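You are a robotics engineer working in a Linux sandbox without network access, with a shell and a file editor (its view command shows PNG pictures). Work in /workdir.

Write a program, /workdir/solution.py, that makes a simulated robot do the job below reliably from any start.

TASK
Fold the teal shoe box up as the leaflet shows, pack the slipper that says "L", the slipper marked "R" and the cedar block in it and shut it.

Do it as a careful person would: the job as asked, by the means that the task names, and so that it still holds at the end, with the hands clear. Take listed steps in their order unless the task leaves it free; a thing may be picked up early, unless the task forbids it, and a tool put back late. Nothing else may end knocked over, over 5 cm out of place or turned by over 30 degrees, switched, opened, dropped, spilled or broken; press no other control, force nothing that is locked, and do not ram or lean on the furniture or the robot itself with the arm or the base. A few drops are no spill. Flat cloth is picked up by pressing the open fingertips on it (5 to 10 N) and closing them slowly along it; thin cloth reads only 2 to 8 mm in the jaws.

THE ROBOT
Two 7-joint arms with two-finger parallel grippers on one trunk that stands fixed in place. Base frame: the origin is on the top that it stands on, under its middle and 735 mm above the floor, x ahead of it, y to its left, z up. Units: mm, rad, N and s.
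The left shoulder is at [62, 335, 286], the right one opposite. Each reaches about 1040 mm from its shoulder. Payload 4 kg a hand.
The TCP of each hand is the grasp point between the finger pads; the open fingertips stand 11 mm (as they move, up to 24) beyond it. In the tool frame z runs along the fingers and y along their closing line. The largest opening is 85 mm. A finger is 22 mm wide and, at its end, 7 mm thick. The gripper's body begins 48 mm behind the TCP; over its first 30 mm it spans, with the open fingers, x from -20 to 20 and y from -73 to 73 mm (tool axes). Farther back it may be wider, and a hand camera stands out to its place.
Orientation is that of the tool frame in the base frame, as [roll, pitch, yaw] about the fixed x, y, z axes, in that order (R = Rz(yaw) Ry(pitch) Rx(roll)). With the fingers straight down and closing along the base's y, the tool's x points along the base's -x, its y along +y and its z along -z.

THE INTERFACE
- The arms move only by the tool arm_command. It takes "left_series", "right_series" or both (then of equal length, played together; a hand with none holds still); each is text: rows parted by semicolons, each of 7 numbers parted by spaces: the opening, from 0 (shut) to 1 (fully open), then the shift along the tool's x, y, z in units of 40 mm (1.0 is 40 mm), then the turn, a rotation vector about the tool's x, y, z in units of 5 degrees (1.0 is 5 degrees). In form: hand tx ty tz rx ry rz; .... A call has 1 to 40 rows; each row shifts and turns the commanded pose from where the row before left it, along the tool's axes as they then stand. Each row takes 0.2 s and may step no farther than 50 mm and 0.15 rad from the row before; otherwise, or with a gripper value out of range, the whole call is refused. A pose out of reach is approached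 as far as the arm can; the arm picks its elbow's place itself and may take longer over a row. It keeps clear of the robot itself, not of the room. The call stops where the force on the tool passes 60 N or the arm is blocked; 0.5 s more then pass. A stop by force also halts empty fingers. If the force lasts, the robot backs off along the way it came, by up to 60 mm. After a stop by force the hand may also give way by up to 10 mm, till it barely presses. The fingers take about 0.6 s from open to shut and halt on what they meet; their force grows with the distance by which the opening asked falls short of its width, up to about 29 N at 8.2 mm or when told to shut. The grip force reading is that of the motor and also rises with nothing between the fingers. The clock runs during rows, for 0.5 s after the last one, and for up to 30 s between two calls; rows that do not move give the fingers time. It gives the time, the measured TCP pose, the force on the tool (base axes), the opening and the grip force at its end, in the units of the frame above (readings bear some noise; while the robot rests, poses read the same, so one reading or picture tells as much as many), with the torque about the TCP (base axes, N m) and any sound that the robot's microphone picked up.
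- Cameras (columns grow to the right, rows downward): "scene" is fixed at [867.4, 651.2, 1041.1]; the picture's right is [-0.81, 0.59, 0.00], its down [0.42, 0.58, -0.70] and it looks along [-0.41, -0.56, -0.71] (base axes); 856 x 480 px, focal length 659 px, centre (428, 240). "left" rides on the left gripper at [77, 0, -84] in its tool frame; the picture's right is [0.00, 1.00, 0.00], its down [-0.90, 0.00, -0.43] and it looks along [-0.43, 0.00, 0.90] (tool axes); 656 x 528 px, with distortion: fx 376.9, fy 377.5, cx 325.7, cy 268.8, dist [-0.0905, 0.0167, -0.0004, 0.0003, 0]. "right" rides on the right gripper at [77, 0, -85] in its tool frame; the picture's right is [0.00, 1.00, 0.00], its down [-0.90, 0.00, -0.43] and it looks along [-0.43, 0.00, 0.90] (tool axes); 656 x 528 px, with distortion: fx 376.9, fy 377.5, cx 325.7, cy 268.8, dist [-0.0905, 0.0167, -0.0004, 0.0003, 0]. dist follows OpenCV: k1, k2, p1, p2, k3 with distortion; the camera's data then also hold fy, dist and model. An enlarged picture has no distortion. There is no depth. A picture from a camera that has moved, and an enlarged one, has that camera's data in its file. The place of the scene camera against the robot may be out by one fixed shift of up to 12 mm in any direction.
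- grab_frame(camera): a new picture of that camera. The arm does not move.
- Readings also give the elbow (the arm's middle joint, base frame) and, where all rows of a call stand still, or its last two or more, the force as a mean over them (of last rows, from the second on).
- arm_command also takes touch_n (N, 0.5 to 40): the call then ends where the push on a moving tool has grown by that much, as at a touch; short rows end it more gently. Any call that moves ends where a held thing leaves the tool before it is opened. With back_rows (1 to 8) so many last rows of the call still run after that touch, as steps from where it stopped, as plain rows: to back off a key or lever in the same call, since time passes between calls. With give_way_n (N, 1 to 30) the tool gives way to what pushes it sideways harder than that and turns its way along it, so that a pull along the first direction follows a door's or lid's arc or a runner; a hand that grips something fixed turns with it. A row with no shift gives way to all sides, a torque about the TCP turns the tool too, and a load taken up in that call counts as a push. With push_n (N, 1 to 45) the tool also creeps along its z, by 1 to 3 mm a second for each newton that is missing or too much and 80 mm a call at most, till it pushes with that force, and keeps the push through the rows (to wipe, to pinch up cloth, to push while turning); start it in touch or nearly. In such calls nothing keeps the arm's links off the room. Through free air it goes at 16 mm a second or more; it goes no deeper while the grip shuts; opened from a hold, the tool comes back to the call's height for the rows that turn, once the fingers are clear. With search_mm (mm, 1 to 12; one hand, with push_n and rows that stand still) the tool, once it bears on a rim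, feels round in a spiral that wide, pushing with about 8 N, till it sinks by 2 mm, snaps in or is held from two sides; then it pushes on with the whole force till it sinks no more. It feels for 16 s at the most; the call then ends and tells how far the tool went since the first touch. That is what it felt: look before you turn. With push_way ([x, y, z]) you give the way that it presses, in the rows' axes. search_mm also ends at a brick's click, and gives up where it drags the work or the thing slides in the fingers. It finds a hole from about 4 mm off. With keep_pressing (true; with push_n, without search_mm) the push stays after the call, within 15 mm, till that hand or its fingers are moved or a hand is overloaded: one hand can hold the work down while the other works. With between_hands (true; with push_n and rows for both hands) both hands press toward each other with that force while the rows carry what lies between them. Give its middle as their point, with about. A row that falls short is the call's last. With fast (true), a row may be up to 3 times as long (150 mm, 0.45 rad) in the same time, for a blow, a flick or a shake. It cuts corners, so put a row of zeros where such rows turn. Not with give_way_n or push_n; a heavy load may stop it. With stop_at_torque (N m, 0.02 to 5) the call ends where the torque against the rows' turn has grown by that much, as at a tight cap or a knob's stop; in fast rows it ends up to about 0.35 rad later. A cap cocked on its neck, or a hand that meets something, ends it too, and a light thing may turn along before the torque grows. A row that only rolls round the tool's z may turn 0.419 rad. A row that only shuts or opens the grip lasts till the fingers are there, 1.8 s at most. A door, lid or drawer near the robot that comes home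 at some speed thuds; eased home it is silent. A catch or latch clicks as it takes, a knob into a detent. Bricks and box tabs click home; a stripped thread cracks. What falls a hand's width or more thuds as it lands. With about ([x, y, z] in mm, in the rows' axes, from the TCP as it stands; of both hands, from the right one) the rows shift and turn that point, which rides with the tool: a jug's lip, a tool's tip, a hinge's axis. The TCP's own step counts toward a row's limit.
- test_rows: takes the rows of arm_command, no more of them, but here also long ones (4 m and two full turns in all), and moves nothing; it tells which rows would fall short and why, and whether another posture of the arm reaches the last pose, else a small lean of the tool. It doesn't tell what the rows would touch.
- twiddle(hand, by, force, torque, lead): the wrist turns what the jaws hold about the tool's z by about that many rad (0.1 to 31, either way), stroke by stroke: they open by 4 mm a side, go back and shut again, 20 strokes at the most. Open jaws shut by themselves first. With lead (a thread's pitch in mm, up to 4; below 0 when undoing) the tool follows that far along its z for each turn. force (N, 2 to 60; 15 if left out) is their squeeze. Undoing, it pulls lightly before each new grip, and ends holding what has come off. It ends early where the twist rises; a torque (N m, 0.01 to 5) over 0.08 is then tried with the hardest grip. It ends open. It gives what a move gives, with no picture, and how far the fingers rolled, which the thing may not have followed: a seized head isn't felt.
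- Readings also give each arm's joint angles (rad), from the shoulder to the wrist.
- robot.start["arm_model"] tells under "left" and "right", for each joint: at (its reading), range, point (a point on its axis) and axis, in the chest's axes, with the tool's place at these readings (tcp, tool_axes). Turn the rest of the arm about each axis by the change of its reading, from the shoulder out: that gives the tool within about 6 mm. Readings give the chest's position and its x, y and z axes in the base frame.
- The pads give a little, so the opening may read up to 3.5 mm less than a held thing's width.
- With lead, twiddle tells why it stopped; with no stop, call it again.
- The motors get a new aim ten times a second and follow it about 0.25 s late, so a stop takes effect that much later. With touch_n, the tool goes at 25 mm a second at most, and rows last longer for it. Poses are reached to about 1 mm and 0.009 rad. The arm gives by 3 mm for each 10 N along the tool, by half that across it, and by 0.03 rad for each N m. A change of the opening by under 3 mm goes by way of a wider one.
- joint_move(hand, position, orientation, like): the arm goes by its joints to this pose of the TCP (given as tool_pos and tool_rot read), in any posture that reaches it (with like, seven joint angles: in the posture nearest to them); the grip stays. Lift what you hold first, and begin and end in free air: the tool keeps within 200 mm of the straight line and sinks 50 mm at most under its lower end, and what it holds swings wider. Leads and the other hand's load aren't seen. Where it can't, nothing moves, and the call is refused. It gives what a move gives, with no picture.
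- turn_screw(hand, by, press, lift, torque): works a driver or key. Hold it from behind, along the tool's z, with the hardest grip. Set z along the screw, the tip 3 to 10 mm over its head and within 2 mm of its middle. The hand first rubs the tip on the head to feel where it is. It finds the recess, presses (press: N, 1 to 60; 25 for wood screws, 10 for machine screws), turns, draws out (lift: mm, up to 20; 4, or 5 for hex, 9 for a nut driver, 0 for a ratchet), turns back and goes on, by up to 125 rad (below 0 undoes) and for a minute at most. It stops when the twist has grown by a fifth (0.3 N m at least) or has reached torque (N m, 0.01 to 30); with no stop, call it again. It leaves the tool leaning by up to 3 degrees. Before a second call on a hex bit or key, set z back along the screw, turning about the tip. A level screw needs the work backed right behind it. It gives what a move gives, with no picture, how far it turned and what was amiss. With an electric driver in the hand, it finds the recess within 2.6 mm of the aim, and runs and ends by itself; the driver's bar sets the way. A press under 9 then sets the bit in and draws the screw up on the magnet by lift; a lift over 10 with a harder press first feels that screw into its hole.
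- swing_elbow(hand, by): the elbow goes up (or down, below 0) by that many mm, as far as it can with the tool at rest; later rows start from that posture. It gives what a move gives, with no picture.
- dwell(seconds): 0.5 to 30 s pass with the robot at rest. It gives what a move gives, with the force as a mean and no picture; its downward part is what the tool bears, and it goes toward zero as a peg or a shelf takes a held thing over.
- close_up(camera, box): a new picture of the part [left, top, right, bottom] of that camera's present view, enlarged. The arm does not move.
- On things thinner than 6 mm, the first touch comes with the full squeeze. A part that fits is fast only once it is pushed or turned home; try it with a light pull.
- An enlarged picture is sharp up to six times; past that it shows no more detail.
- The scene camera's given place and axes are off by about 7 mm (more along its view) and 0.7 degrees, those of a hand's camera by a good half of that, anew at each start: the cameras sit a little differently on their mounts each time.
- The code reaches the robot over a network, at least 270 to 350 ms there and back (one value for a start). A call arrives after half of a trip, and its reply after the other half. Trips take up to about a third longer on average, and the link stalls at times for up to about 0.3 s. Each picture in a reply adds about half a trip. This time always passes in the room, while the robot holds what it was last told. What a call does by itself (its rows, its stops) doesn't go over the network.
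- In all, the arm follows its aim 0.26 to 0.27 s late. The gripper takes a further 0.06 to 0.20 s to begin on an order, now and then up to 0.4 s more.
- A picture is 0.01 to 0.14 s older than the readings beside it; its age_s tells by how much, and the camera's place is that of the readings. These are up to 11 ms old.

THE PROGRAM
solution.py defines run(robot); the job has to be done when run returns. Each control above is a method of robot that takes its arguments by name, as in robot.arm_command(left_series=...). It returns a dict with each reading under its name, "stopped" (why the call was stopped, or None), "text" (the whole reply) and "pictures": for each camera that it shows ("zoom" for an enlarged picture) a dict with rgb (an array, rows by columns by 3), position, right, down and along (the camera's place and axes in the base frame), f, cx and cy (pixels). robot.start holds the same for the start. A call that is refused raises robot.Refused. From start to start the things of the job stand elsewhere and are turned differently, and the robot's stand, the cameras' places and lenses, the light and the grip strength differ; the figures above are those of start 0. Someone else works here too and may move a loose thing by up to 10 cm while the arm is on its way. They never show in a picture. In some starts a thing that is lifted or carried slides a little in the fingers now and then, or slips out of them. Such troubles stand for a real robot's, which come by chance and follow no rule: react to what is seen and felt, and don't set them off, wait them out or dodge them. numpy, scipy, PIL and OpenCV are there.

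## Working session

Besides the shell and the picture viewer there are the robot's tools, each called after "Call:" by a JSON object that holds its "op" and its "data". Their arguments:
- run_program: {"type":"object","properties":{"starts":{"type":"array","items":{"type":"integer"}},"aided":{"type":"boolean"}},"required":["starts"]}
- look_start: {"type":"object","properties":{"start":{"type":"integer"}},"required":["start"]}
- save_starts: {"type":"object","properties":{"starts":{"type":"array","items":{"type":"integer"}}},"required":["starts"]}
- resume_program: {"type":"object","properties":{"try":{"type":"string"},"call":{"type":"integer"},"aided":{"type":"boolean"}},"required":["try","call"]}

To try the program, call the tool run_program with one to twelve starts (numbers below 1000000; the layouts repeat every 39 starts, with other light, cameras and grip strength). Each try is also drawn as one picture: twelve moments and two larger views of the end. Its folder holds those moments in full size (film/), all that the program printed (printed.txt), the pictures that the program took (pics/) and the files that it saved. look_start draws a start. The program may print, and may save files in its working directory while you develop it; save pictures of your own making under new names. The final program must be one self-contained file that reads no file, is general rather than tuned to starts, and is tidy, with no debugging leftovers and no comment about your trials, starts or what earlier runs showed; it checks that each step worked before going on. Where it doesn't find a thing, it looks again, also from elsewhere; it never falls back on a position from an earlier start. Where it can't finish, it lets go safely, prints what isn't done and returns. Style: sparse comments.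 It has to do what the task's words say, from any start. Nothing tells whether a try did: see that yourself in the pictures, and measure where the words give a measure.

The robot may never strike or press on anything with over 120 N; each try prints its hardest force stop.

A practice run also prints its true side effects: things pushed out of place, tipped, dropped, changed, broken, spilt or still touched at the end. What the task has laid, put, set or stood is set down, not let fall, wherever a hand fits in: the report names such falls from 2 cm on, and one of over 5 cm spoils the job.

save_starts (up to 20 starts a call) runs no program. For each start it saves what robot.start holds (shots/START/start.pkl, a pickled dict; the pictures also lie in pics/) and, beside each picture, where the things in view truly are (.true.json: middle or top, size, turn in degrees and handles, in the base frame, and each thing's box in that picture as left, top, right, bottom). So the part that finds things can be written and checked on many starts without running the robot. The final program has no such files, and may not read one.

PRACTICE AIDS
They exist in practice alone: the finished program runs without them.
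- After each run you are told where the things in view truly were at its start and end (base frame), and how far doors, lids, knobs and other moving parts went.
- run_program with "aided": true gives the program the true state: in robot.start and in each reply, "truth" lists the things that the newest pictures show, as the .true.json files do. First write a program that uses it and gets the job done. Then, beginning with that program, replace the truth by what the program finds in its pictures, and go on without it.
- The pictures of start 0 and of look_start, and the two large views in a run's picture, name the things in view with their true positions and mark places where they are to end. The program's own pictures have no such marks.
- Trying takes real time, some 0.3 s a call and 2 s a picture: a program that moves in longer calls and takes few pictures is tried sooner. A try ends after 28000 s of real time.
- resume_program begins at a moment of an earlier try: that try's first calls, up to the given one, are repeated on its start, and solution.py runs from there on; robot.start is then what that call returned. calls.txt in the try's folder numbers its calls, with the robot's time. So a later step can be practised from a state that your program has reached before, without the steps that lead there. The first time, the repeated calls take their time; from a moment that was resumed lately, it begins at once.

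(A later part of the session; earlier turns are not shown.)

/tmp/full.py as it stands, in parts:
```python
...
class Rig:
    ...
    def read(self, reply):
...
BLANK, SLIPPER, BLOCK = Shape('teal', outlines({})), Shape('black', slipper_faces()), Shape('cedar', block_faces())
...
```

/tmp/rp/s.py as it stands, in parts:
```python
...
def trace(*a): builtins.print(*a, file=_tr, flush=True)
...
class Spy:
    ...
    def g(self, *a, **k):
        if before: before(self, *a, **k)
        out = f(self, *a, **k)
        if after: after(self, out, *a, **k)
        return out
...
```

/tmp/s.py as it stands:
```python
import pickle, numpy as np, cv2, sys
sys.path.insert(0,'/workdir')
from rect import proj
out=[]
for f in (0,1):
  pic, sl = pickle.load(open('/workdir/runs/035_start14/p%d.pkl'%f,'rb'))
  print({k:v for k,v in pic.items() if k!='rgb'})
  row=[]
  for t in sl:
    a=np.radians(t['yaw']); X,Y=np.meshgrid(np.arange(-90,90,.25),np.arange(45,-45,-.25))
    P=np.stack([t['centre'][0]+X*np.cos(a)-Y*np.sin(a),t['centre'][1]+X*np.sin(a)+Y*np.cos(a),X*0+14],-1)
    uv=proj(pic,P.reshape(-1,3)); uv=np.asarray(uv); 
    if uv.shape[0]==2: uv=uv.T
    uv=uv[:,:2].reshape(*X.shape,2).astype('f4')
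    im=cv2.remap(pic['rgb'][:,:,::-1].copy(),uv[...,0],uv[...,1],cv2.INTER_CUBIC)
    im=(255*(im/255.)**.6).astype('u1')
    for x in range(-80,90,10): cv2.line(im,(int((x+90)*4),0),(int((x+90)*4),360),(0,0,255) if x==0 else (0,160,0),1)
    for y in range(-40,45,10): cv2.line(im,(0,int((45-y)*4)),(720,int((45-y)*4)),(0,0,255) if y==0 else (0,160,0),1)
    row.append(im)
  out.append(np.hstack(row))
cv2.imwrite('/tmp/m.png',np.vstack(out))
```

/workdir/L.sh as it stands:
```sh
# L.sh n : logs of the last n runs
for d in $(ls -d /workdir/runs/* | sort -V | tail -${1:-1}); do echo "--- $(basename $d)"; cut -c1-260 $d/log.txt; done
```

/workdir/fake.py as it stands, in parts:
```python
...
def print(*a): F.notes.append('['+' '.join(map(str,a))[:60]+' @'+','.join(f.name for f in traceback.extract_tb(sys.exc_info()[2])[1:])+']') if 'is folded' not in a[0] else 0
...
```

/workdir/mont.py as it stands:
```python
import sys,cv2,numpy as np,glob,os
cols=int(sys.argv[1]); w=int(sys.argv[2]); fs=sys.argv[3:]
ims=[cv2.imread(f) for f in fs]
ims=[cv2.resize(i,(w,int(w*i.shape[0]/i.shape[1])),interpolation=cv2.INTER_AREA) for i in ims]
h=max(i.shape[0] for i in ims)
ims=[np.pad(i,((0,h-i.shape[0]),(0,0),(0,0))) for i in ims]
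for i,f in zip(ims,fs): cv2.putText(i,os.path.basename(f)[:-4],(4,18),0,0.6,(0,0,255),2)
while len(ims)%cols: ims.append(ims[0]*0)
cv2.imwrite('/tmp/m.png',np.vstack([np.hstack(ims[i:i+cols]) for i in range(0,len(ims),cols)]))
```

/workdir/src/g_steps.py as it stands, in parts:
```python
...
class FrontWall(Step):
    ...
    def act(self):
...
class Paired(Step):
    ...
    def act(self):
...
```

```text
truly, parts that move: teal shoe box left front ear turns from 90 (shut) to 0 (open) degrees: -0 at the start, -78.8 to 167.5 on the way, 89.6 at the end; teal shoe box front wall turns from 90 (shut) to 0 (open) degrees: 0 at the start, 0 to 162.5 on the way, 89.3 at the end; teal shoe box right inner wall turns from 90 (shut) to 0 (open) degrees: 0 at the start, 0 to 103.1 on the way, 85.3 at the end; teal shoe box left outer wall turns from 90 (shut) to 0 (open) degrees: 0 at the start, 0 to 90.3 on the way, 89.7 at the end; teal shoe box left wall top turns from 90 (shut) to 0 (open) degrees: 0 at the start, 0 to 155.6 on the way, 94.8 at the end; teal shoe box right wall top turns from 90 (shut) to 0 (open) degrees: 0 at the start, 0 to 155.2 on the way, 94.8 at the end; teal shoe box left inner wall turns from 90 (shut) to 0 (open) degrees: 0 at the start, 0 to 110.5 on the way, 85.6 at the end; teal shoe box right front ear turns from 90 (shut) to 0 (open) degrees: -0 at the start, -78.8 to 167.6 on the way, 89.6 at the end
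The box is folded, packed and shut.

start 25: the program ran to its end; ended at 915 s after 388 calls; force stops 0; side effects: none; picture: runs/056_start25/film.png
truly, at the start (base frame, mm): teal shoe box middle [325.0, 164.0, 2.0], turned 91.0 degrees; slipper middle [237.0, 649.0, 25.0], turned -97.0 degrees; teal shoe box inside top [321.0, 164.0, 3.0], turned 91.0 degrees; slipper middle [145.0, 662.0, 25.0], turned -100.0 degrees; cedar block middle [172.0, 522.0, 17.0], turned 176.0 degrees; teal shoe box left outer wall middle [327.0, 19.0, 2.0], turned to 0.0 degrees (shut 90.0, open 0.0); teal shoe box left front ear middle [436.0, 27.0, 2.0], turned to -0.0 degrees (shut 90.0, open 0.0); teal shoe box left wall top middle [327.0, -21.0, 2.0], turned to 0.0 degrees (shut 90.0, open 0.0); teal shoe box left inner wall middle [328.0, -60.0, 2.0], turned to 0.0 degrees (shut 90.0, open 0.0); teal shoe box front wall middle [436.0, 165.0, 2.0], turned to 0.0 degrees (shut 90.0, open 0.0); teal shoe box left back ear middle [218.0, 24.0, 2.0], turned to 0.0 degrees (shut 90.0, open 0.0); white work board middle [185.0, 611.0, 4.0], turned 172.0 degrees; teal shoe box back wall middle [215.0, 163.0, 2.0], turned to -0.0 degrees (shut 90.0, open 0.0); teal shoe box right front ear middle [433.0, 304.0, 2.0], turned to 0.0 degrees (shut 90.0, open 0.0); teal shoe box left lid wing middle [106.0, 37.0, 2.0], turned to 0.0 degrees (shut 90.0, open 0.0); teal shoe box right outer wall middle [324.0, 309.0, 2.0], turned to 0.0 degrees (shut 90.0, open 0.0)
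truly, at the end (base frame, mm): teal shoe box right wall top middle [320.0, 30.0, 74.0], turned to 94.6 degrees (shut 90.0, open 0.0); teal shoe box right lid wing middle [317.0, 22.0, 44.0], turned to 89.0 degrees (shut 90.0, open 0.0); teal shoe box right front ear middle [361.0, 34.0, 37.0], turned to 89.6 degrees (shut 90.0, open 0.0); teal shoe box right outer wall middle [320.0, 33.0, 38.0], turned to 89.6 degrees (shut 90.0, open 0.0); teal shoe box right inner wall middle [321.0, 26.0, 38.0], turned to 85.0 degrees (shut 90.0, open 0.0); teal shoe box lid middle [326.0, -75.0, 72.0], turned to 94.4 degrees (shut 90.0, open 0.0); teal shoe box left wall top middle [341.0, -180.0, 74.0], turned to 94.8 degrees (shut 90.0, open 0.0); teal shoe box front wall middle [405.0, -68.0, 38.0], turned to 89.3 degrees (shut 90.0, open 0.0); teal shoe box tuck flap middle [400.0, -68.0, 37.0], turned to 85.0 degrees (shut 90.0, open 0.0); teal shoe box left lid wing middle [336.0, -172.0, 44.0], turned to 89.2 degrees (shut 90.0, open 0.0); teal shoe box left inner wall middle [341.0, -176.0, 38.0], turned to 84.7 degrees (shut 90.0, open 0.0); teal shoe box left outer wall middle [341.0, -183.0, 38.0], turned to 89.6 degrees (shut 90.0, open 0.0); teal shoe box left front ear middle [382.0, -176.0, 37.0], turned to 89.6 degrees (shut 90.0, open 0.0); teal shoe box back wall middle [255.0, -82.0, 38.0], turned to 87.4 degrees (shut 90.0, open 0.0)
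truly, parts that move: teal shoe box left outer wall turns from 90 (shut) to 0 (open) degrees: 0 at the start, 0 to 89.9 on the way, 89.6 at the end; teal shoe box left front ear turns from 90 (shut) to 0 (open) degrees: -0 at the start, -78.8 to 167.7 on the way, 89.6 at the end; teal shoe box left wall top turns from 90 (shut) to 0 (open) degrees: 0 at the start, 0 to 153.2 on the way, 94.8 at the end; teal shoe box left inner wall turns from 90 (shut) to 0 (open) degrees: 0 at the start, 0 to 100.1 on the way, 84.7 at the end; teal shoe box front wall turns from 90 (shut) to 0 (open) degrees: 0 at the start, 0 to 162.3 on the way, 89.3 at the end; teal shoe box left back ear turns from 90 (shut) to 0 (open) degrees: 0 at the start, 0 to 169.3 on the way, 89.6 at the end; teal shoe box back wall turns from 90 (shut) to 0 (open) degrees: -0 at the start, -0.4 to 91.8 on the way, 87.4 at the end; teal shoe box right front ear turns from 90 (shut) to 0 (open) degrees: 0 at the start, -78.8 to 167.6 on the way, 89.6 at the end
slipper L: left hand out of reach, approached as far as the arm can: row 22 (row 22: joint 6, 7 at its end (1 is at the shoulder); short by 6.0 mm and 0.07 rad)
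slipper L: left hand out of reach, approached as far as the arm can: row 22 (row 22: joint 6, 7 at its end (1 is at the shoulder); short by 8.0 mm and 0.087 rad)
slipper L: left hand out of reach, approached as far as the arm can: row 25 (row 25: joint 6, 7 at its end (1 is at the shoulder); short by 6.0 mm and 0.052 rad)
The box is folded, packed and shut.
```

```bash
cd /workdir; cat S.sh T.sh; ls runs/056_start8 | head -80 | tr '\n' ' '; tail -30 runs/056_start8/log.txt 2>/dev/null | cut -c1-200
```

```text
sh /workdir/L.sh $1 | grep -v "FRONT EARS $\|BACK EARS $\|calibrated\|SLIPPER . $\|CEDAR BLOCK $\|INNER SIDE WALLS $\|OUTER SIDE WALLS $\|FRONT WALL $\|TUCK FLAP $\|held thing left" | sed 's/   look//; s/; the commanded.*//' | cut -c1-190
# T.sh run start from to
d=$(ls -d /workdir/runs/*$1_start$2); awk -v a=$3 -v b=$4 '/^[0-9]/{n=$1} n>=a && n<=b && !/^==/' $d/trace.txt | sed 's/  */ /g; s/\[ /[/g; s/arm_c //; s/enter,enter/enter/; s/^\([0-9]*\) [0-9]*s /\1 /; s/; the commanded pose.*//; s/the force on the tool changed by as much as was asked/touch/' | cut -c1-200
calls.txt film film.png log.txt pics printed.txt rec.pkl snaps.pkl solution.py trace.txt v016_things.jpg v040_look.jpg v056_look.jpg v069_look.jpg v082_look.jpg v095_look.jpg v109_look.jpg v126_look.jpg v143_look.jpg v154_look.jpg v209_look.jpg v212_look.jpg v228_look.jpg #16 44s FRONT WALL 
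#40   look s0.99 (297,-82,-8.1) err(-0.2,0.3,-0.1) front=90/89 fe+=-40/-40 fe-=-41/-40
#44 edge 433
#44 SHIFT to (345,-45,0.0)
#56   look s0.99 (346,-43,0.0) err(-0.1,-0.3,0.0)
#56 146s BACK EARS 
#69   look s0.99 (345,-44,-0.4) err(-0.4,-0.0,-0.4) be+=88/88 be-=87/88
#69 177s FRONT EARS 
#82   look s1.00 (345,-44,-0.3) err(-0.0,0.4,-0.3) fe+=87/87
#82 205s FRONT EARS 
#95   look s1.00 (345,-44,-0.1) err(-0.2,0.1,-0.1) fe-=87/87
#95 233s INNER SIDE WALLS 
#109   look s1.00 (345,-45,-0.1) err(-0.5,-0.4,-0.1) t+=81/80 i+=9/10 o-=1/2 t-=81/81 i-=9/9
#109 266s OUTER SIDE WALLS 
#126   look s1.00 (344,-45,0.1) err(-0.9,0.0,0.1) o+=15/17 t+=73/71 i+=7/6
#126 300s OUTER SIDE WALLS 
#143   look s1.00 (344,-46,-0.0) err(-0.9,-0.0,-0.0) o-=17/17 t-=72/70 i-=6/7
#143 SHIFT to (355,-60,15.0)
#154   look s0.96 (354,-61,15.0) err(-0.6,0.6,-0.0)
#154 352s BACK AND SIDE WALLS 
#187 >> act,seat heard: click, click
#201 >> act,seat heard: click, click
#209   look s0.97 (356,-61,14.8) err(-0.3,0.6,-0.2) back=85/86 flap=4/0 fe+=90/90 be+=90/90 o+=90/90 t+=90/95 i+=90/85 fe-=90/90 be-=90/90 o-=90/90 t-=90/95 i-=90/85
#212   look s0.95 (355,-61,14.7) err(-1.1,0.5,-0.3) front=86/88 in 0 0
#212 493s SLIPPER L 
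#221 >> act stopped in row 14 (left hand): the held thing left the tool; the commanded pose is now the measured one
#221 PRINT slipper L: it does not go into the box @act:1551
#228   look s0.93 (355,-63,14.5) err(-1.8,-0.1,0.5) in 1113 0
#241 PRINT Stopped, as not all things to be packed are to be seen. Not done: slipper L, slipper R, cedar block, tuck flap, shutting the lid. @carry_out:1803,review:1563,find_things:989
#245 end 558s cpu 22
```

```bash
cd /workdir && cat dev/wrap.py; sh T.sh 056 8 205 232
```

```text
# ======== development wrapper
import builtins, time, pickle, base64, traceback, sys
np.set_printoptions(precision=1, suppress=True, linewidth=200)
_log = open('log.txt', 'w'); _tr = open('trace.txt', 'w')
def trace(*a): builtins.print(*a, file=_tr, flush=True)
def log(*a): builtins.print(f'#{spy.calls}', *a, file=_log, flush=True); trace('==', *a)
def print(*a):
    builtins.print(*a); tb = sys.exc_info()[2]
    log('PRINT', *a, '@' + ','.join(f'{f.name}:{f.lineno}' for f in traceback.extract_tb(tb)[1:] if f.name != 'g') if tb else '')
def abbr(k): return k if isinstance(k, str) else ''.join(w[0] for w in k[0].split()) + '+-'[k[1] < 0]
TN = {'front wall': 'front', 'back wall': 'back', 'lid': 'lid', 'tuck flap': 'flap', 'flap': 'flap', 'lid flap': 'flap'}
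for _w, _s in (('right', 1), ('left', -1)):
    for _a, _b in (('front ear', 'front ear'), ('back ear', 'back ear'), ('outer wall', 'outer'), ('wall top', 'top'), ('inner wall', 'inner'), ('wing', 'wing'), ('lid wing', 'wing'), ('dust flap', 'wing')):
        TN[f'{_w} {_a}'] = (_b, _s)
class Spy:
    def __init__(s, robot):
        s.r = robot; s.Refused = robot.Refused; s.calls = RESUME[0] if RESUME else 0; s.rec = []; s.ang = {}; s.box = None; s.things = []; s.n = 0; s.clock = 0
        s.start = dict(robot.start)
        if 'left_tool_pos' not in s.start: s.start.update(robot.dwell(seconds=0.5)); s.calls += 1
        if RESUME: s.start.update(pickle.loads(base64.b64decode(RESUME[1]))['start'])
        s.note(s.start); s.rec.append(('start', {}, s.lean(s.start)))
    def lean(s, r):
        return {**r, 'pictures': {k: {**p, 'rgb': None} for k, p in (r.get('pictures') or {}).items()}}
    def note(s, r):
        s.clock = r.get('clock', s.clock)
        for t in r.get('truth') or []:
            n = t['name'].replace('teal shoe box', '').strip()
            if n == '': s.box = Place(*t['centre'][:2], t['yaw'] - 90); s.tilt = t['tilt']
            elif 'now' in t: s.ang[TN.get(n, n)] = t['now']
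            elif n in ('slipper', 'cedar block'): s.things = [o for o in s.things if o['name'] != n or np.linalg.norm(vec(*o['centre']) - t['centre']) > 20] + [t]
    def __getattr__(s, name):
        def call(**kw):
            where = ','.join(f.name for f in traceback.extract_stack()[:-1] if f.filename == run.__code__.co_filename and f.name not in ('run', 'carry_out', 'play', 'move', 'g', '<listcomp>', '<module>'))
            try: r = getattr(s.r, name)(**kw)
            except s.Refused as e:
                s.calls += 1; s.rec.append((name, kw, str(e))); log('REFUSED', name, where, str(e)[:150]); raise
            s.calls += 1; s.note(r); s.rec.append((name, kw, s.lean(r)))
            if name not in ('grab_frame', 'close_up'):
                ex = [l for l in r['text'].split('\n') if l and not re.match('(left|right)[_ ]|chest|clock|stops so|hardest press', l)]
                b = B.box if B and B.box else WORLD; out = []
                for h in HANDS:
                    if h + '_series' in kw or kw.get('hand') == h:
                        p = Pose(vec(*r[h + '_tool_pos']), Rotation.from_euler('xyz', r[h + '_tool_rot']).as_matrix(), r[h + '_width'])
                        out.append(f"{h[0]} {b.local(tip_of(p))} g{p.gap:.1f} F{vec(*r[h + '_contact_force']) @ b.R}")
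                trace(s.calls, '%.0fs' % s.clock, name[:5], where, *out, {k: v for k, v in kw.items() if k in ('push_n', 'touch_n')} or '', ex or '')
                if ex and not ('touch_n' in kw and len(ex) == 1 and 'heard' not in ex[0]) and not ('push_n' in kw and not r['stopped'] and 'heard' not in ' '.join(ex)): log('>>', where, ' | '.join(ex)[:170])
            return r
        return call
def hook(cls, name, after=None, before=None):
    f = getattr(cls, name)
    def g(self, *a, **k):
        if before: before(self, *a, **k)
        out = f(self, *a, **k)
        if after: after(self, out, *a, **k)
        return out
    setattr(cls, name, g)
def pl(p): return '(%.0f,%.0f,%.1f)' % (*p.c[:2], p.angle)
def keep_rgb(v, out, picture, *a):
    rgb = picture['rgb']
    if picture.get('dist') is not None: rgb = cv2.undistort(np.uint8(rgb), np.vstack([np.c_[np.diag(v.focal), v.centre], EZ]), vec(*picture['dist']))
    v.bgr = np.ascontiguousarray(np.uint8(rgb)[:, :, ::-1]); VIEWS.append(v); del VIEWS[:-8]
def overlay(name, views, b):
    ims = []
    for v in views:
        im = v.bgr.copy(); im[v.open == 0] //= 2
        for f in b.faces() + [f for n, p in b.things.items() for f in p(THINGS[n].faces)]:
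            cv2.polylines(im, [np.int32(np.clip(v.pixels(f), -5000, 5000) * 8)], True, (0, 0, 255), 1, cv2.LINE_AA, 3)
        ims.append(cv2.resize(im, (656, 528)))
    cv2.imwrite('v%03d_%s.jpg' % (spy.calls, name), np.hstack(ims))
SHOWN = {}
def state_text(b):
    out = [pl(b.box)]
    if spy.box: out.append('err(%.1f,%.1f,%.1f)' % (*spy.box.local(b.box.c)[:2], wrap(b.box.angle - spy.box.angle)) + (f' TILT{spy.tilt}' if spy.tilt else ''))
    for k in PANELS:
        e, t = round(b.angles.get(k, 0)), round(spy.ang.get(k, 0))
        o = SHOWN.get(k, (0, 0))
        if abs(e - o[0]) > 3 or abs(t - o[1]) > 1: out.append(f'{abbr(k)}={e}' + (f'/{t}' if spy.box else '')); SHOWN[k] = e, t
    return ' '.join(out)
def snapshot(tag):
    b = B
    st = dict(start={k: spy.start[k] for k in ('arm_model',)}, bench={k: v for k, v in b.__dict__.items() if k not in ('rig', 'eyes', 'planner', 'views')}, errors=b.eyes.errors, planner={k: v for k, v in b.planner.__dict__.items() if k != 'rig'},
              aim={h: tuple(p) for h, p in b.rig.aim.items()}, unsure=b.rig.unsure, clicks=b.rig.clicks, steps=[{k: v for k, v in s.__dict__.items() if k in ('tried', 'locked', 'bent', 'toes', 'seated')} for s in STEPS])
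    enc = lambda v: ('P', *v.c[:2], v.angle, v.c[2]) if isinstance(v, Place) else tuple(map(enc, v)) if isinstance(v, tuple) else {k: enc(x) for k, x in v.items()} if isinstance(v, dict) else v
    st['bench'] = enc(st['bench']); SNAPS[spy.calls] = base64.b64encode(pickle.dumps(st, 2)).decode()
def restore(b):
    st = pickle.loads(base64.b64decode(RESUME[1]))
    dec = lambda v: (Place(*v[1:]) if isinstance(v[0], str) else tuple(map(dec, v))) if isinstance(v, tuple) else {k: dec(x) for k, x in v.items()} if isinstance(v, dict) else v
    b.__dict__.update(dec(st['bench'])); b.eyes.errors.update(st['errors']); b.planner.__dict__.update(st['planner']); b.rig.aim = {h: Pose(*p) for h, p in st['aim'].items()}; b.rig.unsure = st['unsure']; b.rig.clicks = st['clicks']
    for s, d in zip(STEPS, st['steps']):
        for k, v in d.items():
            if k == 'toes': s.toes[:] = v
            else: setattr(s, k, v)
VIEWS, STEPS, SNAPS, B, SH = [], [], {}, None, [0]
hook(View, '__init__', keep_rgb)
hook(Step, '__init__', lambda s, *a: STEPS.append(s))
hook(Bench, '__init__', lambda b, *a: globals().update(B=b))
hook(Bench, 'refined', lambda b, out, views, place, *a: (SH.append(out[2]), trace('   refined', pl(out[0]), 'moved %.1f share %.2f' % (out[0].apart(place), out[2]))))
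def inspected(b, views, *a, **k): log('  look s%.2f' % SH[-1], state_text(b), *(['in %d %d' % (b.contents('black'), b.contents('cedar'))] if 'back' in b.fixed and b.angles.get('flap', 0) < 20 else [])); overlay('look', VIEWS[-2:] if not views else views, b); snapshot('look')
hook(Bench, 'inspect', inspected)
hook(Eyes, 'calibrate', lambda e, out, *a: log('calibrated s%.2f' % out[1], e.errors['left'], e.errors['right']))
def things_text(b):
    out = []
    for n, p in b.things.items():
        T = [t for t in spy.things if t['name'] == n[:len(t['name'])]]
        t = min(T, key=lambda t: np.linalg.norm(t['centre'] - p.c)) if T else None
        out.append(f'{n[-1]}{pl(p)}' + (' e(%.0f,%.0f,%.0f)' % (*p.local(vec(*t['centre']))[:2], wrap(t['yaw'] - p.angle)) if t else ''))
    return ' '.join(out)
hook(Bench, 'find_things', lambda b, *a: (log('things', things_text(b)), overlay('things', VIEWS[-1:], b)))
hook(Bench, 'survey', lambda b, *a: (log('survey', state_text(b)), snapshot('survey')))
hook(Bench, 'feel_edge', lambda b, *a: (log('edge %.0f' % b.edge), snapshot('edge')))
hook(Bench, 'shift', None, lambda b, places: log('SHIFT to', pl(places[-1])))
hook(Planner, 'enter', None, lambda p, cs, *a, **k: trace('   enter', [(c.hand, c.key, round(float(c.merit), 2)) for c in cs or []]))
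for _c in [c for c in list(globals().values()) if isinstance(c, type) and issubclass(c, Step) and 'act' in c.__dict__]:
    hook(_c, 'act', None, lambda s: log('%.0fs' % spy.clock, s.name.upper(), s.tried or ''))
if RESUME:
    Bench.survey = lambda b: (restore(b), b.inspect())
    _fe = Bench.feel_edge; Bench.feel_edge = lambda b: b.edge or _fe(b)
_run = run
def run(robot):
    global spy
    spy = Spy(robot); t = time.process_time()
    try: _run(spy)
    except StopIteration: pass
    except Exception: log(traceback.format_exc(limit=-4))
    finally:
        log('end %.0fs cpu %.0f' % (spy.clock, time.process_time() - t))
        pickle.dump(spy.rec, open('rec.pkl', 'wb'), 2); pickle.dump(SNAPS, open('snaps.pkl', 'wb'), 2)
205 act l [2. 105.5 172.6] g40.0 F[0.3 0. 0.5] r [-0.6 -105.7 168.3] g40.0 F[-0.2 -0.3 0.2] 
 enter [('left', (65, 25), 0.3), ('right', (-65, 25), 0.3)]
206 review,inspect,enter l [39.2 168.6 374.4] g85.1 F[-1. 0.2 -0.1] r [38.9 -169.1 371.8] g84.9 F[-0.3 -0. -0.3] 
207 joint review,inspect,enter,arrive,jump r [38.9 -169.4 374.4] g84.9 F[-1.5 0.4 -0.1] 
 refined (356,-61,14.8) moved 1.6 share 0.97
 enter [('left', (65, 25), 0.3), ('right', (-65, 25), 0.29)]
210 inspect,enter l [39. 168.3 373.8] g85.1 F[0.8 -1. 0.4] r [39. -167.8 372.3] g84.9 F[0. 0.5 -0.3] 
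 refined (355,-61,14.7) moved 1.0 share 0.95
 enter [('left', (-15, 180, 90), 0.27)]
 enter [('right', (400, 0, 0), 0.29)]
213 act,enter,park,enter,travel r [-25.6 -272.7 341. ] g84.9 F[0. 0. -0.5] 
214 act,enter,travel l [85.1 374.4 168.6] g85.1 F[-0.1 0.1 0.4] 
216 act,lower l [59.4 380.7 69.7] g85.1 F[-0.5 0.7 0.3] 
217 act,lower l [48.4 385.2 23. ] g85.1 F[-0.8 -0.6 -1. ] {'touch_n': 8} 
218 act,grip l [47. 385.6 16.5] g62.6 F[-0.3 -0.1 0.1] 
219 act l [21.5 26.4 112.8] g62.6 F[0.7 0.1 -0.1] 
 refined (356,-62,14.7) moved 1.6 share 0.42
221 act l [52.4 278.9 106. ] g0.0 F[-0. 0.3 -0.6] ['stopped in row 14 (left hand): the held thing left the tool
222 withdraw l [68. 265.9 169.4] g0.0 F[0.1 1. -0.1] 
223 withdraw,grip r [-25.5 -272.9 341.1] g84.9 F[-0.5 -0.2 0.3] 
224 withdraw r [-25.5 -272.9 341.1] g84.9 F[0. -0.2 -0.1] 
 enter [('left', (65, 25), 0.29), ('right', (-65, 25), 0.29)]
225 review,inspect,enter l [40.1 168.9 373.4] g85.0 F[0. -0.2 -0.9] r [39.7 -169. 374.6] g84.9 F[0.4 0.3 0.6] 
226 joint review,inspect,enter,arrive,jump l [38.2 168.7 373.7] g85.0 F[-0.9 -0.1 0.3] 
 refined (355,-63,14.5) moved 2.3 share 0.93
 enter [('left', (0, 0), 0.29)]
230 review,find_things,roam,look,enter,travel l [127.4 366.3 311.7] g85.0 F[-0.6 -0.7 0.5] 
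 enter [('left', (0, 0), 0.3)]
232 review,find_things,roam,look,enter,travel l [8.7 453.5 312.1] g85.0 F[0.6 0.6 -0.2] 
 enter [('left', (0, 0), 0.3)]
```

```bash
cd /workdir && ls runs/056_start8/pics | tail -24 | tr '\n' ' '; python3 mont.py 2 600 $(ls runs/056_start8/pics/*.png | tail -11 | head -4)
```

```text
251_right.json 251_right.png 254_left.json 254_left.png 259_left.json 259_left.png 267_left.json 267_left.png 268_right.json 268_right.png 269_scene.json 269_scene.png 271_left.json 271_left.png 273_left.json 273_left.png 275_left.json 275_left.png 277_right.json 277_right.png 279_right.json 279_right.png 281_left.json 281_left.png 
```

View /tmp/m.png

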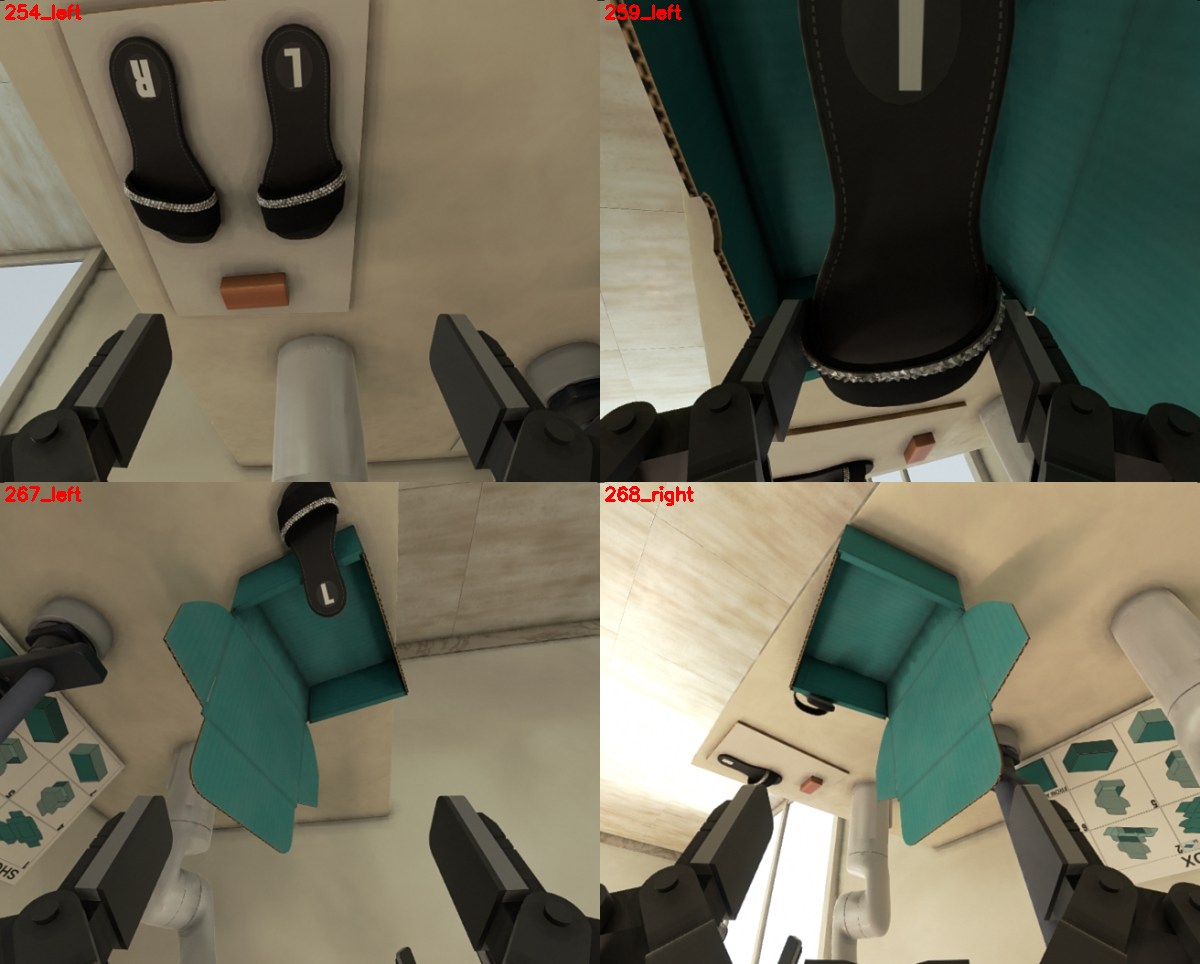

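```bash
cd /workdir && for s in 20 22; do echo "== $s"; sed -n '/SLIPPER L/,/TUCK/p' runs/056_start$s/log.txt | cut -c1-200; done
```

```text
== 20
#207 500s SLIPPER L 
#221   look s0.97 (390,-150,0.5) err(-0.5,-0.1,-0.5) in 4112 0
#221 536s SLIPPER R 
#229 PRINT slipper R: the fingers missed it @act:1541
#236   look s0.96 (390,-150,0.5) err(-0.5,-0.1,-0.5) in 4114 0
#239 things R(267,287,-68.6) e(-0,1,-0) k(312,197,-155.1) e(-1,-2,-1)
#239 576s SLIPPER R 1
#254   look s0.94 (391,-150,0.4) err(-0.3,-0.2,-0.6) in 9596 0
#254 610s CEDAR BLOCK 
#268   look s0.96 (394,-151,0.8) err(-0.6,-0.6,-0.2) in 8394 1513
#268 SHIFT to (345,-15,0.0)
#279   look s0.94 (343,-15,-0.2) err(-0.5,-0.4,-0.2) in 8376 1514
#279 665s TUCK FLAP 
== 22
#335 754s SLIPPER L 
#344 >> act stopped in row 21 (left hand): the held thing left the tool; the commanded pose is now the measured one
#344 PRINT slipper L: it does not go into the box @act:1551
#351   look s0.96 (341,92,-8.7) err(-2.1,-0.8,0.3) in 0 0
#354 things L(342,371,121.0) e(0,0,3) R(130,640,-168.7) e(-1,-0,-1) k(6,566,-73.8) e(1,3,180)
#354 796s SLIPPER L 1
#368   look s0.96 (339,93,-8.1) err(-2.3,0.2,0.9) in 4148 0
#368 828s SLIPPER R 
#382   look s0.96 (339,93,-8.2) err(-1.8,-0.8,0.8) flap=4/0 in 9525 0
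#382 861s CEDAR BLOCK 
#387 PRINT cedar block: the fingers missed it @act:1541
#393   look s0.95 (339,92,-8.1) err(-2.0,-0.9,0.9) in 9442 0
#396 things k(95,545,-65.1) e(0,2,178)
#396 889s CEDAR BLOCK 1
#410   look s0.97 (339,93,-8.1) err(-1.8,-0.6,-0.1) in 7958 1467
#410 925s TUCK FLAP 
```

```bash
cd /workdir && sh T.sh 056 20 222 233; echo; sh T.sh 056 22 336 347;  sh T.sh 056 22 383 389; sed -n '1,/SLIPPER L/p' runs/056_start22/log.txt | cut -c1-200
```

```text
222 act,enter,park,enter,travel l [13.1 480. 339.8] g85.4 F[0.6 0.3 0.2] 
223 act,enter,travel r [37.5 -169. 373.3] g85.1 F[0.3 0.7 0. ] 
224 joint act,enter,travel,jump r [-158.6 433.1 240.2] g85.1 F[-0.6 -0.1 0. ] 
225 act,enter,travel r [-157.3 432.5 171.5] g85.1 F[1. -0.1 0.2] 
227 act,lower r [-155. 430.1 67.5] g85.1 F[0.3 0.4 1.1] 
228 act,lower r [-156.3 427.3 20.3] g85.1 F[0.1 -0.5 0.1] {'touch_n': 8} 
229 act,grip r [-156.1 427.3 7.2] g0.1 F[-0.6 1.1 0.4] 
230 withdraw,grip l [13.2 480.2 339.8] g85.4 F[-0. -0.3 -0.5] 
231 withdraw l [13.2 480.2 339.8] g85.4 F[-1.1 -0.1 -0.5] 
232 withdraw r [-155.8 427.7 171.3] g0.1 F[0.6 -0.6 -0.6] 
 enter [('left', (65, 25), 0.3), ('right', (-65, 25), 0.29)]
233 review,inspect,enter,travel r [38.5 -169.5 371.9] g85.1 F[-0.5 0.3 0.3] 

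336 act,enter,park,enter,travel r [123.5 -407.7 338.6] g85.3 F[0.1 -0.1 0.1] 
337 act,enter,travel l [-251.2 422.5 169.9] g85.1 F[0.2 -0.8 0.4] 
339 act,lower l [-275. 413.2 71.6] g85.1 F[-0.9 -0.6 0.8] 
340 act,lower l [-284.6 410. 22.1] g85.1 F[0.6 0.2 0.2] {'touch_n': 8} 
341 act,grip l [-286.2 408.8 15.6] g62.6 F[0.4 0.8 -0.4] 
342 act l [22.7 26.7 114.5] g62.6 F[-0.5 -0.4 -0.7] 
 refined (342,92,-8.8) moved 1.3 share 0.46
344 act l [-137.4 343. 85.4] g0.0 F[-0.1 -0.6 -0.4] ['stopped in row 21 (left hand): the held thing left the tool
345 withdraw l [-117.5 340. 171.4] g0.0 F[0.7 -0.1 -0.5] 
346 withdraw,grip r [123.4 -407.4 338.8] g85.3 F[-0.5 -0.8 0.6] 
347 withdraw r [123.4 -407.4 338.8] g85.3 F[0.2 0. -0.2] 
 enter [('left', (65, 25), 0.29), ('right', (-65, 25), 0.29)]
383 act,enter,travel l [-412.1 457.6 172.1] g85.1 F[0.1 1. 0.9] 
385 act,lower l [-399.7 428.6 62.5] g85.1 F[0. 0. 0.7] 
386 act,lower l [-396.2 421. 25.9] g85.1 F[0.8 -0.2 -0.2] {'touch_n': 8} 
387 act,grip l [-394.7 418. 13. ] g0.2 F[0. -0.3 -0.8] 
388 withdraw l [-398.8 429.4 169.9] g0.2 F[-0.3 -0.5 0.7] 
389 withdraw,grip r [38.7 -167.3 373.5] g85.3 F[0.2 0.9 -0.5] 
#14 calibrated s0.99 [-2.8 -0.7 -2.4  0.4  0.1  0.1] [ 2.5 -0.8 -1.8 -0.3  0.1 -0. ]
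#16 things L(150,546,-166.7) e(-1,-1,-0) R(130,640,-169.0) e(-1,0,-1) k(6,566,-74.0) e(1,3,180)
#16 survey (258,83,20.1) err(-0.1,0.3,0.1)
#16 45s FRONT WALL 
#40   look s0.99 (257,83,20.6) err(-1.3,-0.1,0.6) front=90/90 fe+=-42/-41 fe-=-43/-41
#44 edge 433
#44 SHIFT to (345,30,0.0)
#59   look s0.98 (344,29,0.4) err(-0.8,-0.7,0.4)
#59 155s BACK EARS 
#72   look s0.99 (345,28,0.6) err(-0.8,-0.7,0.6) be+=87/87 be-=87/88
#72 184s FRONT EARS 
#85   look s1.00 (344,29,0.8) err(-0.8,-0.5,-0.2) fe+=87/87
#85 212s FRONT EARS 
#100   look s1.00 (342,27,1.2) err(-0.5,-0.6,0.2) fe-=87/86
#100 242s INNER SIDE WALLS 
#114   look s1.00 (342,29,0.9) err(-1.2,-0.3,-0.1) front=88/88 t+=81/80 i+=9/9 t-=80/82 i-=8/6
#114 274s OUTER SIDE WALLS 
#131   look s1.00 (342,29,1.0) err(-1.1,0.3,-0.0) o+=13/13 t+=74/75 i+=8/6
#131 307s OUTER SIDE WALLS 
#148   look s1.00 (342,29,1.2) err(-0.6,-0.2,0.2) o-=18/19 t-=71/69
#148 SHIFT to (345,90,-10.0)
#159   look s0.97 (342,88,-9.6) err(-0.9,-0.8,0.4) front=90/90 i-=4/6
#159 358s BACK AND SIDE WALLS 
#194 >> act,seat heard: click, click
#206 >> act,roll,do heard: click, click
#227 >> act,seat stopped in row 3 (left hand): the force on the tool passed its limit at 67 N (the readings are from after the stop); the commanded pose is now the measured one
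#238   look s0.94 (341,90,-9.6) err(-2.3,-0.7,0.4) front=89/88 back=85/85 fe+=90/90 be+=90/90 o+=88/90 t+=55/95 i+=6/85 fe-=90/90 be-=90/90 o-=90/90 t-=90/95 i-=90/85
#238 548s BACK AND SIDE WALLS 1
#272 >> act,seat stopped in row 12 (left hand): the force on the tool passed its limit at 61 N (the readings are from after the stop); the commanded pose is now the measured one
#285   look s0.96 (342,91,-9.5) err(-0.7,-0.3,0.5)
#285 652s BACK AND SIDE WALLS 2
#319 >> act,seat stopped in row 10 (left hand): the force on the tool passed its limit at 65 N (the readings are from after the stop); the commanded pose is now the measured one
#332   look s0.97 (342,91,-9.0) err(-1.1,-1.2,-0.0) t+=90/95 i+=90/86
#335   look s0.96 (341,92,-8.8) err(-2.3,-0.8,0.2) in 0 0
#335 754s SLIPPER L 
```

```bash
cd /workdir && cat > dev/packs.py <<'EOF'
import glob,re,sys
for d in sorted(glob.glob('runs/0*_start*')):
    if int(d[5:8])<int(sys.argv[1]): continue
    try: T=open(d+'/trace.txt').read()
    except: continue
    out=[]
    for m in re.finditer(r'== \d+s (SLIPPER .|CEDAR BLOCK)(.*?)(?===   look)',T,re.S):
        b=m.group(2); k=re.search(r"enter \[\('(.)\w+', \((-?\d+), (\d+), (-?\d+)\)",b); g=re.findall(r'act(?:,grip)? [lr] \[[^\]]*\] g([\d.]+)',b); s=re.search(r'share ([\d.]+)',b)
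        out.append(f"{m.group(1)[-1]}:{k.group(1)}{k.group(2)},{k.group(3)} g{'/'.join(g[:3])} s{s.group(1)}"+(' SLIP' if 'left the tool' in b else ''))
    if out: print(d[5:8],d[14:],' | '.join(out), 'left:',T.count('left the tool')//2)
EOF
python3 dev/packs.py 46
```

```text
046 14 L:l15,0 g60.0/60.0/60.0 s0.96 | R:l15,0 g60.5/60.5/60.5 s0.91 | K:l0,180 g30.0/30.0/30.0 s0.94 left: 3
046 3 L:r0,0 g60.8/60.8/60.8 s0.91 | R:l0,0 g60.4/60.4/60.4 s0.90 | K:l-15,180 g29.8/29.8/29.8 s0.89 left: 1
047 0 L:r0,0 g60.7/60.7/60.7 s0.89 | R:l15,0 g60.2/60.2/60.2 s0.90 | K:l0,180 g30.1/30.1/30.1 s0.90 left: 0
047 1 L:l0,0 g61.0/61.0/61.0 s0.90 | R:l15,0 g60.1/60.1/60.1 s0.92 | K:l0,180 g29.8/29.8/29.8 s0.92 left: 4
048 17 L:l15,0 g60.9/60.9/60.9 s0.95 | R:l15,0 g59.9/57.4/57.4 s0.92 | K:l0,0 g30.1/30.1/30.1 s0.92 left: 2
048 18 L:r0,180 g61.2/61.2/61.2 s0.97 | R:r15,0 g37.6/0.0 s0.97 SLIP | R:r15,0 g59.3/59.3/59.3 s0.95 | K:r0,0 g30.1/30.1/30.1 s0.95 left: 2
049 19 L:r-15,0 g61.5/61.5/61.5 s0.91 | R:l-28,180 g s0.98 | R:r-15,180 g62.1/62.1/62.1 s0.51 | K:l-15,180 g29.9/29.9/29.9 s0.97 left: 2
049 24 L:l15,0 g61.4/61.4/61.4 s0.82 | R:l0,180 g63.1/63.1/63.1 s0.66 | K:l0,0 g29.9/29.9/29.9 s0.80 left: 1
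049 7 L:r0,0 g62.6/62.6/62.6 s0.87 | R:l0,0 g62.3/62.3/62.3 s0.94 | K:r0,0 g30.1/30.1/30.1 s0.74 left: 2
051 2 L:l-15,0 g61.8/61.8/61.8 s0.93 | R:l0,180 g63.4/63.4/63.4 s0.61 | K:l-15,0 g30.0/30.0/30.0 s1.00 left: 2
051 55 L:r0,0 g62.4/62.4/62.4 s0.93 | R:l0,0 g61.8/61.8/61.8 s0.81 | K:l0,0 g29.9/29.9/29.9 s0.74 left: 2
051 56 L:l15,0 g62.2/62.2/62.2 s0.82 | R:l28,0 g61.8/61.8/61.8 s0.52 | K:l0,0 g30.1/30.1/30.1 s0.77 left: 0
055 52 L:r0,0 g62.3/62.3/62.3 s0.95 | R:r0,180 g63.0/63.0/63.0 s0.63 | K:l-15,180 g30.1/30.1/30.1 s0.70 left: 1
055 54 L:r0,0 g62.2/62.2/62.2 s0.88 | R:l15,0 g62.0/62.0/62.0 s0.77 | K:r0,180 g29.8/29.8/29.8 s0.98 left: 1
055 56 L:l15,0 g62.1/62.1/62.1 s0.80 | R:l15,0 g61.9/61.9/61.9 s0.82 | K:l0,0 g30.1/30.1/30.1 s0.98 left: 0
055 57 L:r0,180 g63.1/63.1/63.1 s0.58 | R:r0,180 g62.6/62.6/62.6 s0.63 | K:r0,0 g30.0/30.0/30.0 s0.78 left: 1
056 20 L:l15,0 g61.9/61.9/61.9 s0.81 | R:r0,0 g0.1 s0.96 | R:r0,0 g62.4/62.4/62.4 s0.83 | K:l0,180 g30.2/30.2/30.2 s0.95 left: 1
056 21 L:r0,0 g62.2/62.2/62.2 s0.93 | R:r-15,180 g61.0/61.0/61.0 s0.54 | K:l15,0 g30.1/30.1/30.1 s0.72 left: 3
056 22 L:l-15,180 g62.6/62.6/0.0 s0.46 SLIP | L:l0,180 g62.7/62.7/62.7 s0.56 | R:l-15,180 g61.1/60.2/60.2 s0.54 | K:l-15,180 g0.2 s0.95 | K:l-15,0 g30.2/30.2/30.2 s0.97 left: 1
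056 23 L:l0,0 g62.7/62.1/62.1 s0.82 | R:l0,0 g62.7/62.7/62.7 s0.63 | K:l0,0 g29.9/29.9/29.9 s0.73 left: 0
056 25 L:l0,0 g62.4/62.4/62.4 s0.90 | L:l0,0 g62.5/62.5/62.5 s0.95 | L:l0,180 g63.2/63.2/63.2 s0.94 | L:l0,0 g62.4/62.4/62.4 s0.96 | R:l0,180 g63.0/63.0/63.0 s0.67 | K:l-15,180 g30.0/30.0/30.0 s0.97 left: 0
056 4 L:l0,0 g62.2/62.2/62.2 s1.00 | R:l-15,180 g62.1/61.5/61.5 s0.58 | K:l-15,0 g30.0/30.0/30.0 s1.00 left: 3
056 48 L:l15,0 g62.1/62.1/62.1 s0.83 | R:r0,0 g62.4/62.4/62.4 s0.89 | K:r0,180 g30.0/30.0/30.0 s0.95 left: 1
056 49 L:r0,0 g62.3/62.3/62.3 s0.91 | R:r0,0 g62.3/62.3/62.3 s0.95 | K:l0,180 g30.1/30.1/30.1 s0.96 left: 0
056 5 L:l0,180 g63.0/63.0/62.5 s0.58 | R:l0,180 g62.3/62.3/62.3 s0.58 | K:l15,0 g29.8/29.8/29.8 s0.71 left: 3
056 50 L:l15,0 g62.1/62.1/62.1 s0.80 | R:l15,0 g61.6/61.6/61.6 s0.75 | K:l0,0 g30.0/30.0/30.0 s0.73 left: 1
056 51 L:r0,0 g62.3/62.3/62.3 s0.96 | L:r0,0 g62.2/62.2/62.2 s0.97 | L:r0,0 g62.3/62.3/62.3 s0.96 | R:l0,0 g62.6/62.6/62.6 s0.94 | K:l0,180 g29.9/29.9/29.9 s0.80 left: 1
056 8 L:l-15,180 g62.6/62.6/0.0 s0.42 SLIP left: 1
```

```bash
cd /workdir && for s in 51 25; do echo "== $s"; sed -n '/SLIPPER L/,/SLIPPER R/p' runs/056_start$s/trace.txt | grep -v "review\|withdraw\|refined\|lower\|grip\|(65, 25)\|PRINT\|>>" | sed 's/  */ /g; s/F\[[^]]*\]//' | cut -c1-130; done; cat replay.py | head -50
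```

```text
== 51
== 468s SLIPPER L 
 enter [('right', (0, 0, 90), 0.3)]
 enter [('left', (580, 0, 0), -0.25)]
209 473s arm_c act,enter,enter,park,enter,travel l [286. 376.6 339.1] g85.3  
 enter [('left', (400, 0, 0), -0.2)]
210 475s arm_c act,enter,enter,park,enter,travel l [104.9 407.4 339.9] g85.3  
211 480s arm_c act,enter,enter,travel r [ 1.7 367.1 172.2] g85.1  
216 489s arm_c act r [ 17.6 327.7 88.8] g62.3  
217 491s arm_c act r [ 2.2 367.7 71.4] g62.3  
 enter [('left', (400, 0, 0), -0.21)]
== look s0.96 (361,-89,9.2) err(-0.5,-0.0,0.2) in 0 0
 enter [('left', (0, 15), 0.29)]
== things L(270,263,15.7) e(-1,1,2) R(298,176,16.6) e(-1,1,-3) k(413,258,-70.5) e(-1,1,1)
== 516s SLIPPER L 1
 enter [('right', (0, 0, 90), 0.3)]
 enter [('left', (580, 0, 0), -0.25)]
232 520s arm_c act,enter,enter,park,enter,travel l [284.5 381.7 339.6] g85.3  
 enter [('left', (400, 0, 0), -0.17)]
233 522s arm_c act,enter,enter,park,enter,travel l [103.6 406.2 340.7] g85.3  
234 526s arm_c act,enter,enter,travel r [ -1.4 366.7 169.7] g83.2  
239 536s arm_c act r [ 15.8 326.4 89.4] g62.2  
240 539s arm_c act r [ 0.2 365. 71. ] g62.2  
== look s0.97 (361,-89,9.1) err(-0.1,-0.3,0.1) in 0 0
 enter [('left', (0, 15), 0.29)]
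== things L(272,262,14.7) e(-2,1,2) R(298,177,16.6) e(-1,1,-3) k(413,258,-70.5) e(-1,0,1)
== 568s SLIPPER L 2
 enter [('right', (0, 0, 90), 0.29)]
 enter [('left', (580, 0, 0), -0.23)]
254 571s arm_c act,enter,enter,park,enter,travel l [282.9 378.6 341.2] g85.3  
 enter [('left', (400, 0, 0), -0.18)]
255 573s arm_c act,enter,enter,park,enter,travel l [104.4 405.1 341.3] g85.3  
256 578s arm_c act,enter,enter,travel r [ -0.6 362.1 170.5] g85.0  
261 592s arm_c act r [ 21.8 30.8 113.8] g62.3  
262 598s arm_c act r [-30. 32.3 18.2] g62.3  {'touch_n': 3} ["stopped in row 17 (right hand): the force on the tool changed by as 
264 602s arm_c act r [ -9.3 31.8 178.5] g71.5  
== look s0.96 (361,-89,9.2) err(-0.0,-0.2,0.2) in 4245 0
== 608s SLIPPER R 
== 25
== 495s SLIPPER L 
 enter [('left', (0, 0, 90), 0.29)]
212 498s arm_c act,enter,enter,travel l [ 40.2 168.7 373.9] g84.6  
213 509s joint act,enter,enter,travel,jump l [-198.6 502.2 329.9] g84.6  
214 510s arm_c act,enter,enter,travel l [-198.6 502.4 172.6] g84.6  
219 523s arm_c act l [-15.9 316.9 103.2] g62.4  
220 528s arm_c act l [-197.1 502.3 70.6] g62.4  
== look s0.90 (349,91,-9.1) err(-2.7,0.6,-0.1) in 0 0
 enter [('left', (0, 0), 0.29)]
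== things L(238,649,-98.8) e(0,-1,2) R(145,663,-98.6) e(1,-0,-1) k(171,520,-183.2) e(-1,-2,-1)
== 550s SLIPPER L 1
 enter [('left', (0, 0, 90), 0.29)]
233 556s arm_c act,enter,enter,travel l [-197.6 501.1 171.7] g85.1  
238 568s arm_c act l [-17.8 320. 105.3] g62.5  
239 573s arm_c act l [-198.4 500.4 69.2] g62.5  
== look s0.95 (351,91,-9.1) err(-0.9,0.6,-0.1) in 0 0
 enter [('left', (0, 0), 0.29)]
== things L(236,651,-99.2) e(-0,-0,2) R(145,662,-98.7) e(0,0,-1) k(170,520,-183.0) e(-2,-2,-1)
== 595s SLIPPER L 2
 enter [('left', (0, 180, 90), 0.29)]
252 600s arm_c act,enter,enter,travel l [-202.1 502.2 171.5] g85.2  
257 613s arm_c act l [ 24.3 282.8 113.4] g63.2  ['the left upper arm leant on something, up to 9 N']
258 619s arm_c act l [-205.9 502.5 69.6] g63.2  
== look s0.94 (371,90,-12.6) err(-0.8,1.1,0.4) flap=4/1 in 0 0
 enter [('left', (0, 0), 0.29)]
== things L(231,651,-98.0) e(0,-1,1) R(145,663,-99.3) e(1,0,-1) k(171,521,-183.0) e(-1,-2,-1)
== 646s SLIPPER L 3
 enter [('left', (0, 0, 90), 0.29)]
273 652s arm_c act,enter,enter,travel l [-255.9 483.9 171.5] g83.0  
278 667s arm_c act l [ 22. 31.5 112.5] g62.4  
279 674s arm_c act l [-29.3 31.5 16.7] g62.4  {'touch_n': 3} ["stopped in row 17 (left hand): the force on the tool changed by as 
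281 677s arm_c act l [ -9.6 32.2 180.3] g71.2  
 enter [('left', (65, 15), 0.29), ('right', (-65, 25), 0.3)]
== look s0.96 (371,90,-12.5) err(-0.8,1.1,0.5) in 4340 0
== 681s SLIPPER R 
"""exec this, then G=load(run,start[,current=True]); patch G; replay(G, upto)"""
import os
os.environ['OMP_NUM_THREADS']=os.environ['OPENBLAS_NUM_THREADS']='1'
import pickle,glob,cv2,numpy as np
class Replay:
    class Refused(Exception): pass
    def __init__(s,d,upto=9999):
        s.rec=pickle.load(open(d+'/rec.pkl','rb')); s.start=s.rec[0][2]; s.i=0; s.upto=upto
        n=sum(r[0] in('grab_frame','close_up') for r in s.rec)
        fs=sorted(glob.glob(d+'/pics/*.png'),key=lambda f:int(os.path.basename(f).split('_')[0]))[-n:]
        s.pic=dict(zip([i for i,r in enumerate(s.rec) if r[0] in('grab_frame','close_up')],fs))
    def get(s,i):
        n,k,r=s.rec[i]
        if i in s.pic:
            for p in r['pictures'].values(): p['rgb']=cv2.imread(s.pic[i])[:,:,::-1]
        return n,k,r
    def __getattr__(s,name):
        def call(**kw):
            s.i+=1
            if s.i>s.upto or s.i>=len(s.rec): raise StopIteration
            n,k,r=s.get(s.i); assert n==name,(s.i,n,name)
            if isinstance(r,str): raise s.Refused(r)
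            return r
        return call
def load(run,start,current=False):
    d=glob.glob(f'/workdir/runs/{run:03d}_start{start}')[0]; os.makedirs('/tmp/rp',exist_ok=True); os.chdir('/tmp/rp')
    t=open(d+'/solution.py').read()
    if current: t=''.join(open(f).read() for f in sorted(glob.glob('/workdir/src/*.py')))+t[t.index('\nRESUME = '):t.index('# ======== dev')]+open('/workdir/dev/wrap.py').read()
    open('/tmp/rp/s.py','w').write(t); G={'D':d}; exec(compile(t,'/tmp/rp/s.py','exec'),G); return G
def replay(G,upto=9999): G['run'](Replay(G['D'],upto-(G['RESUME'][0] if G['RESUME'] else 0)))
```

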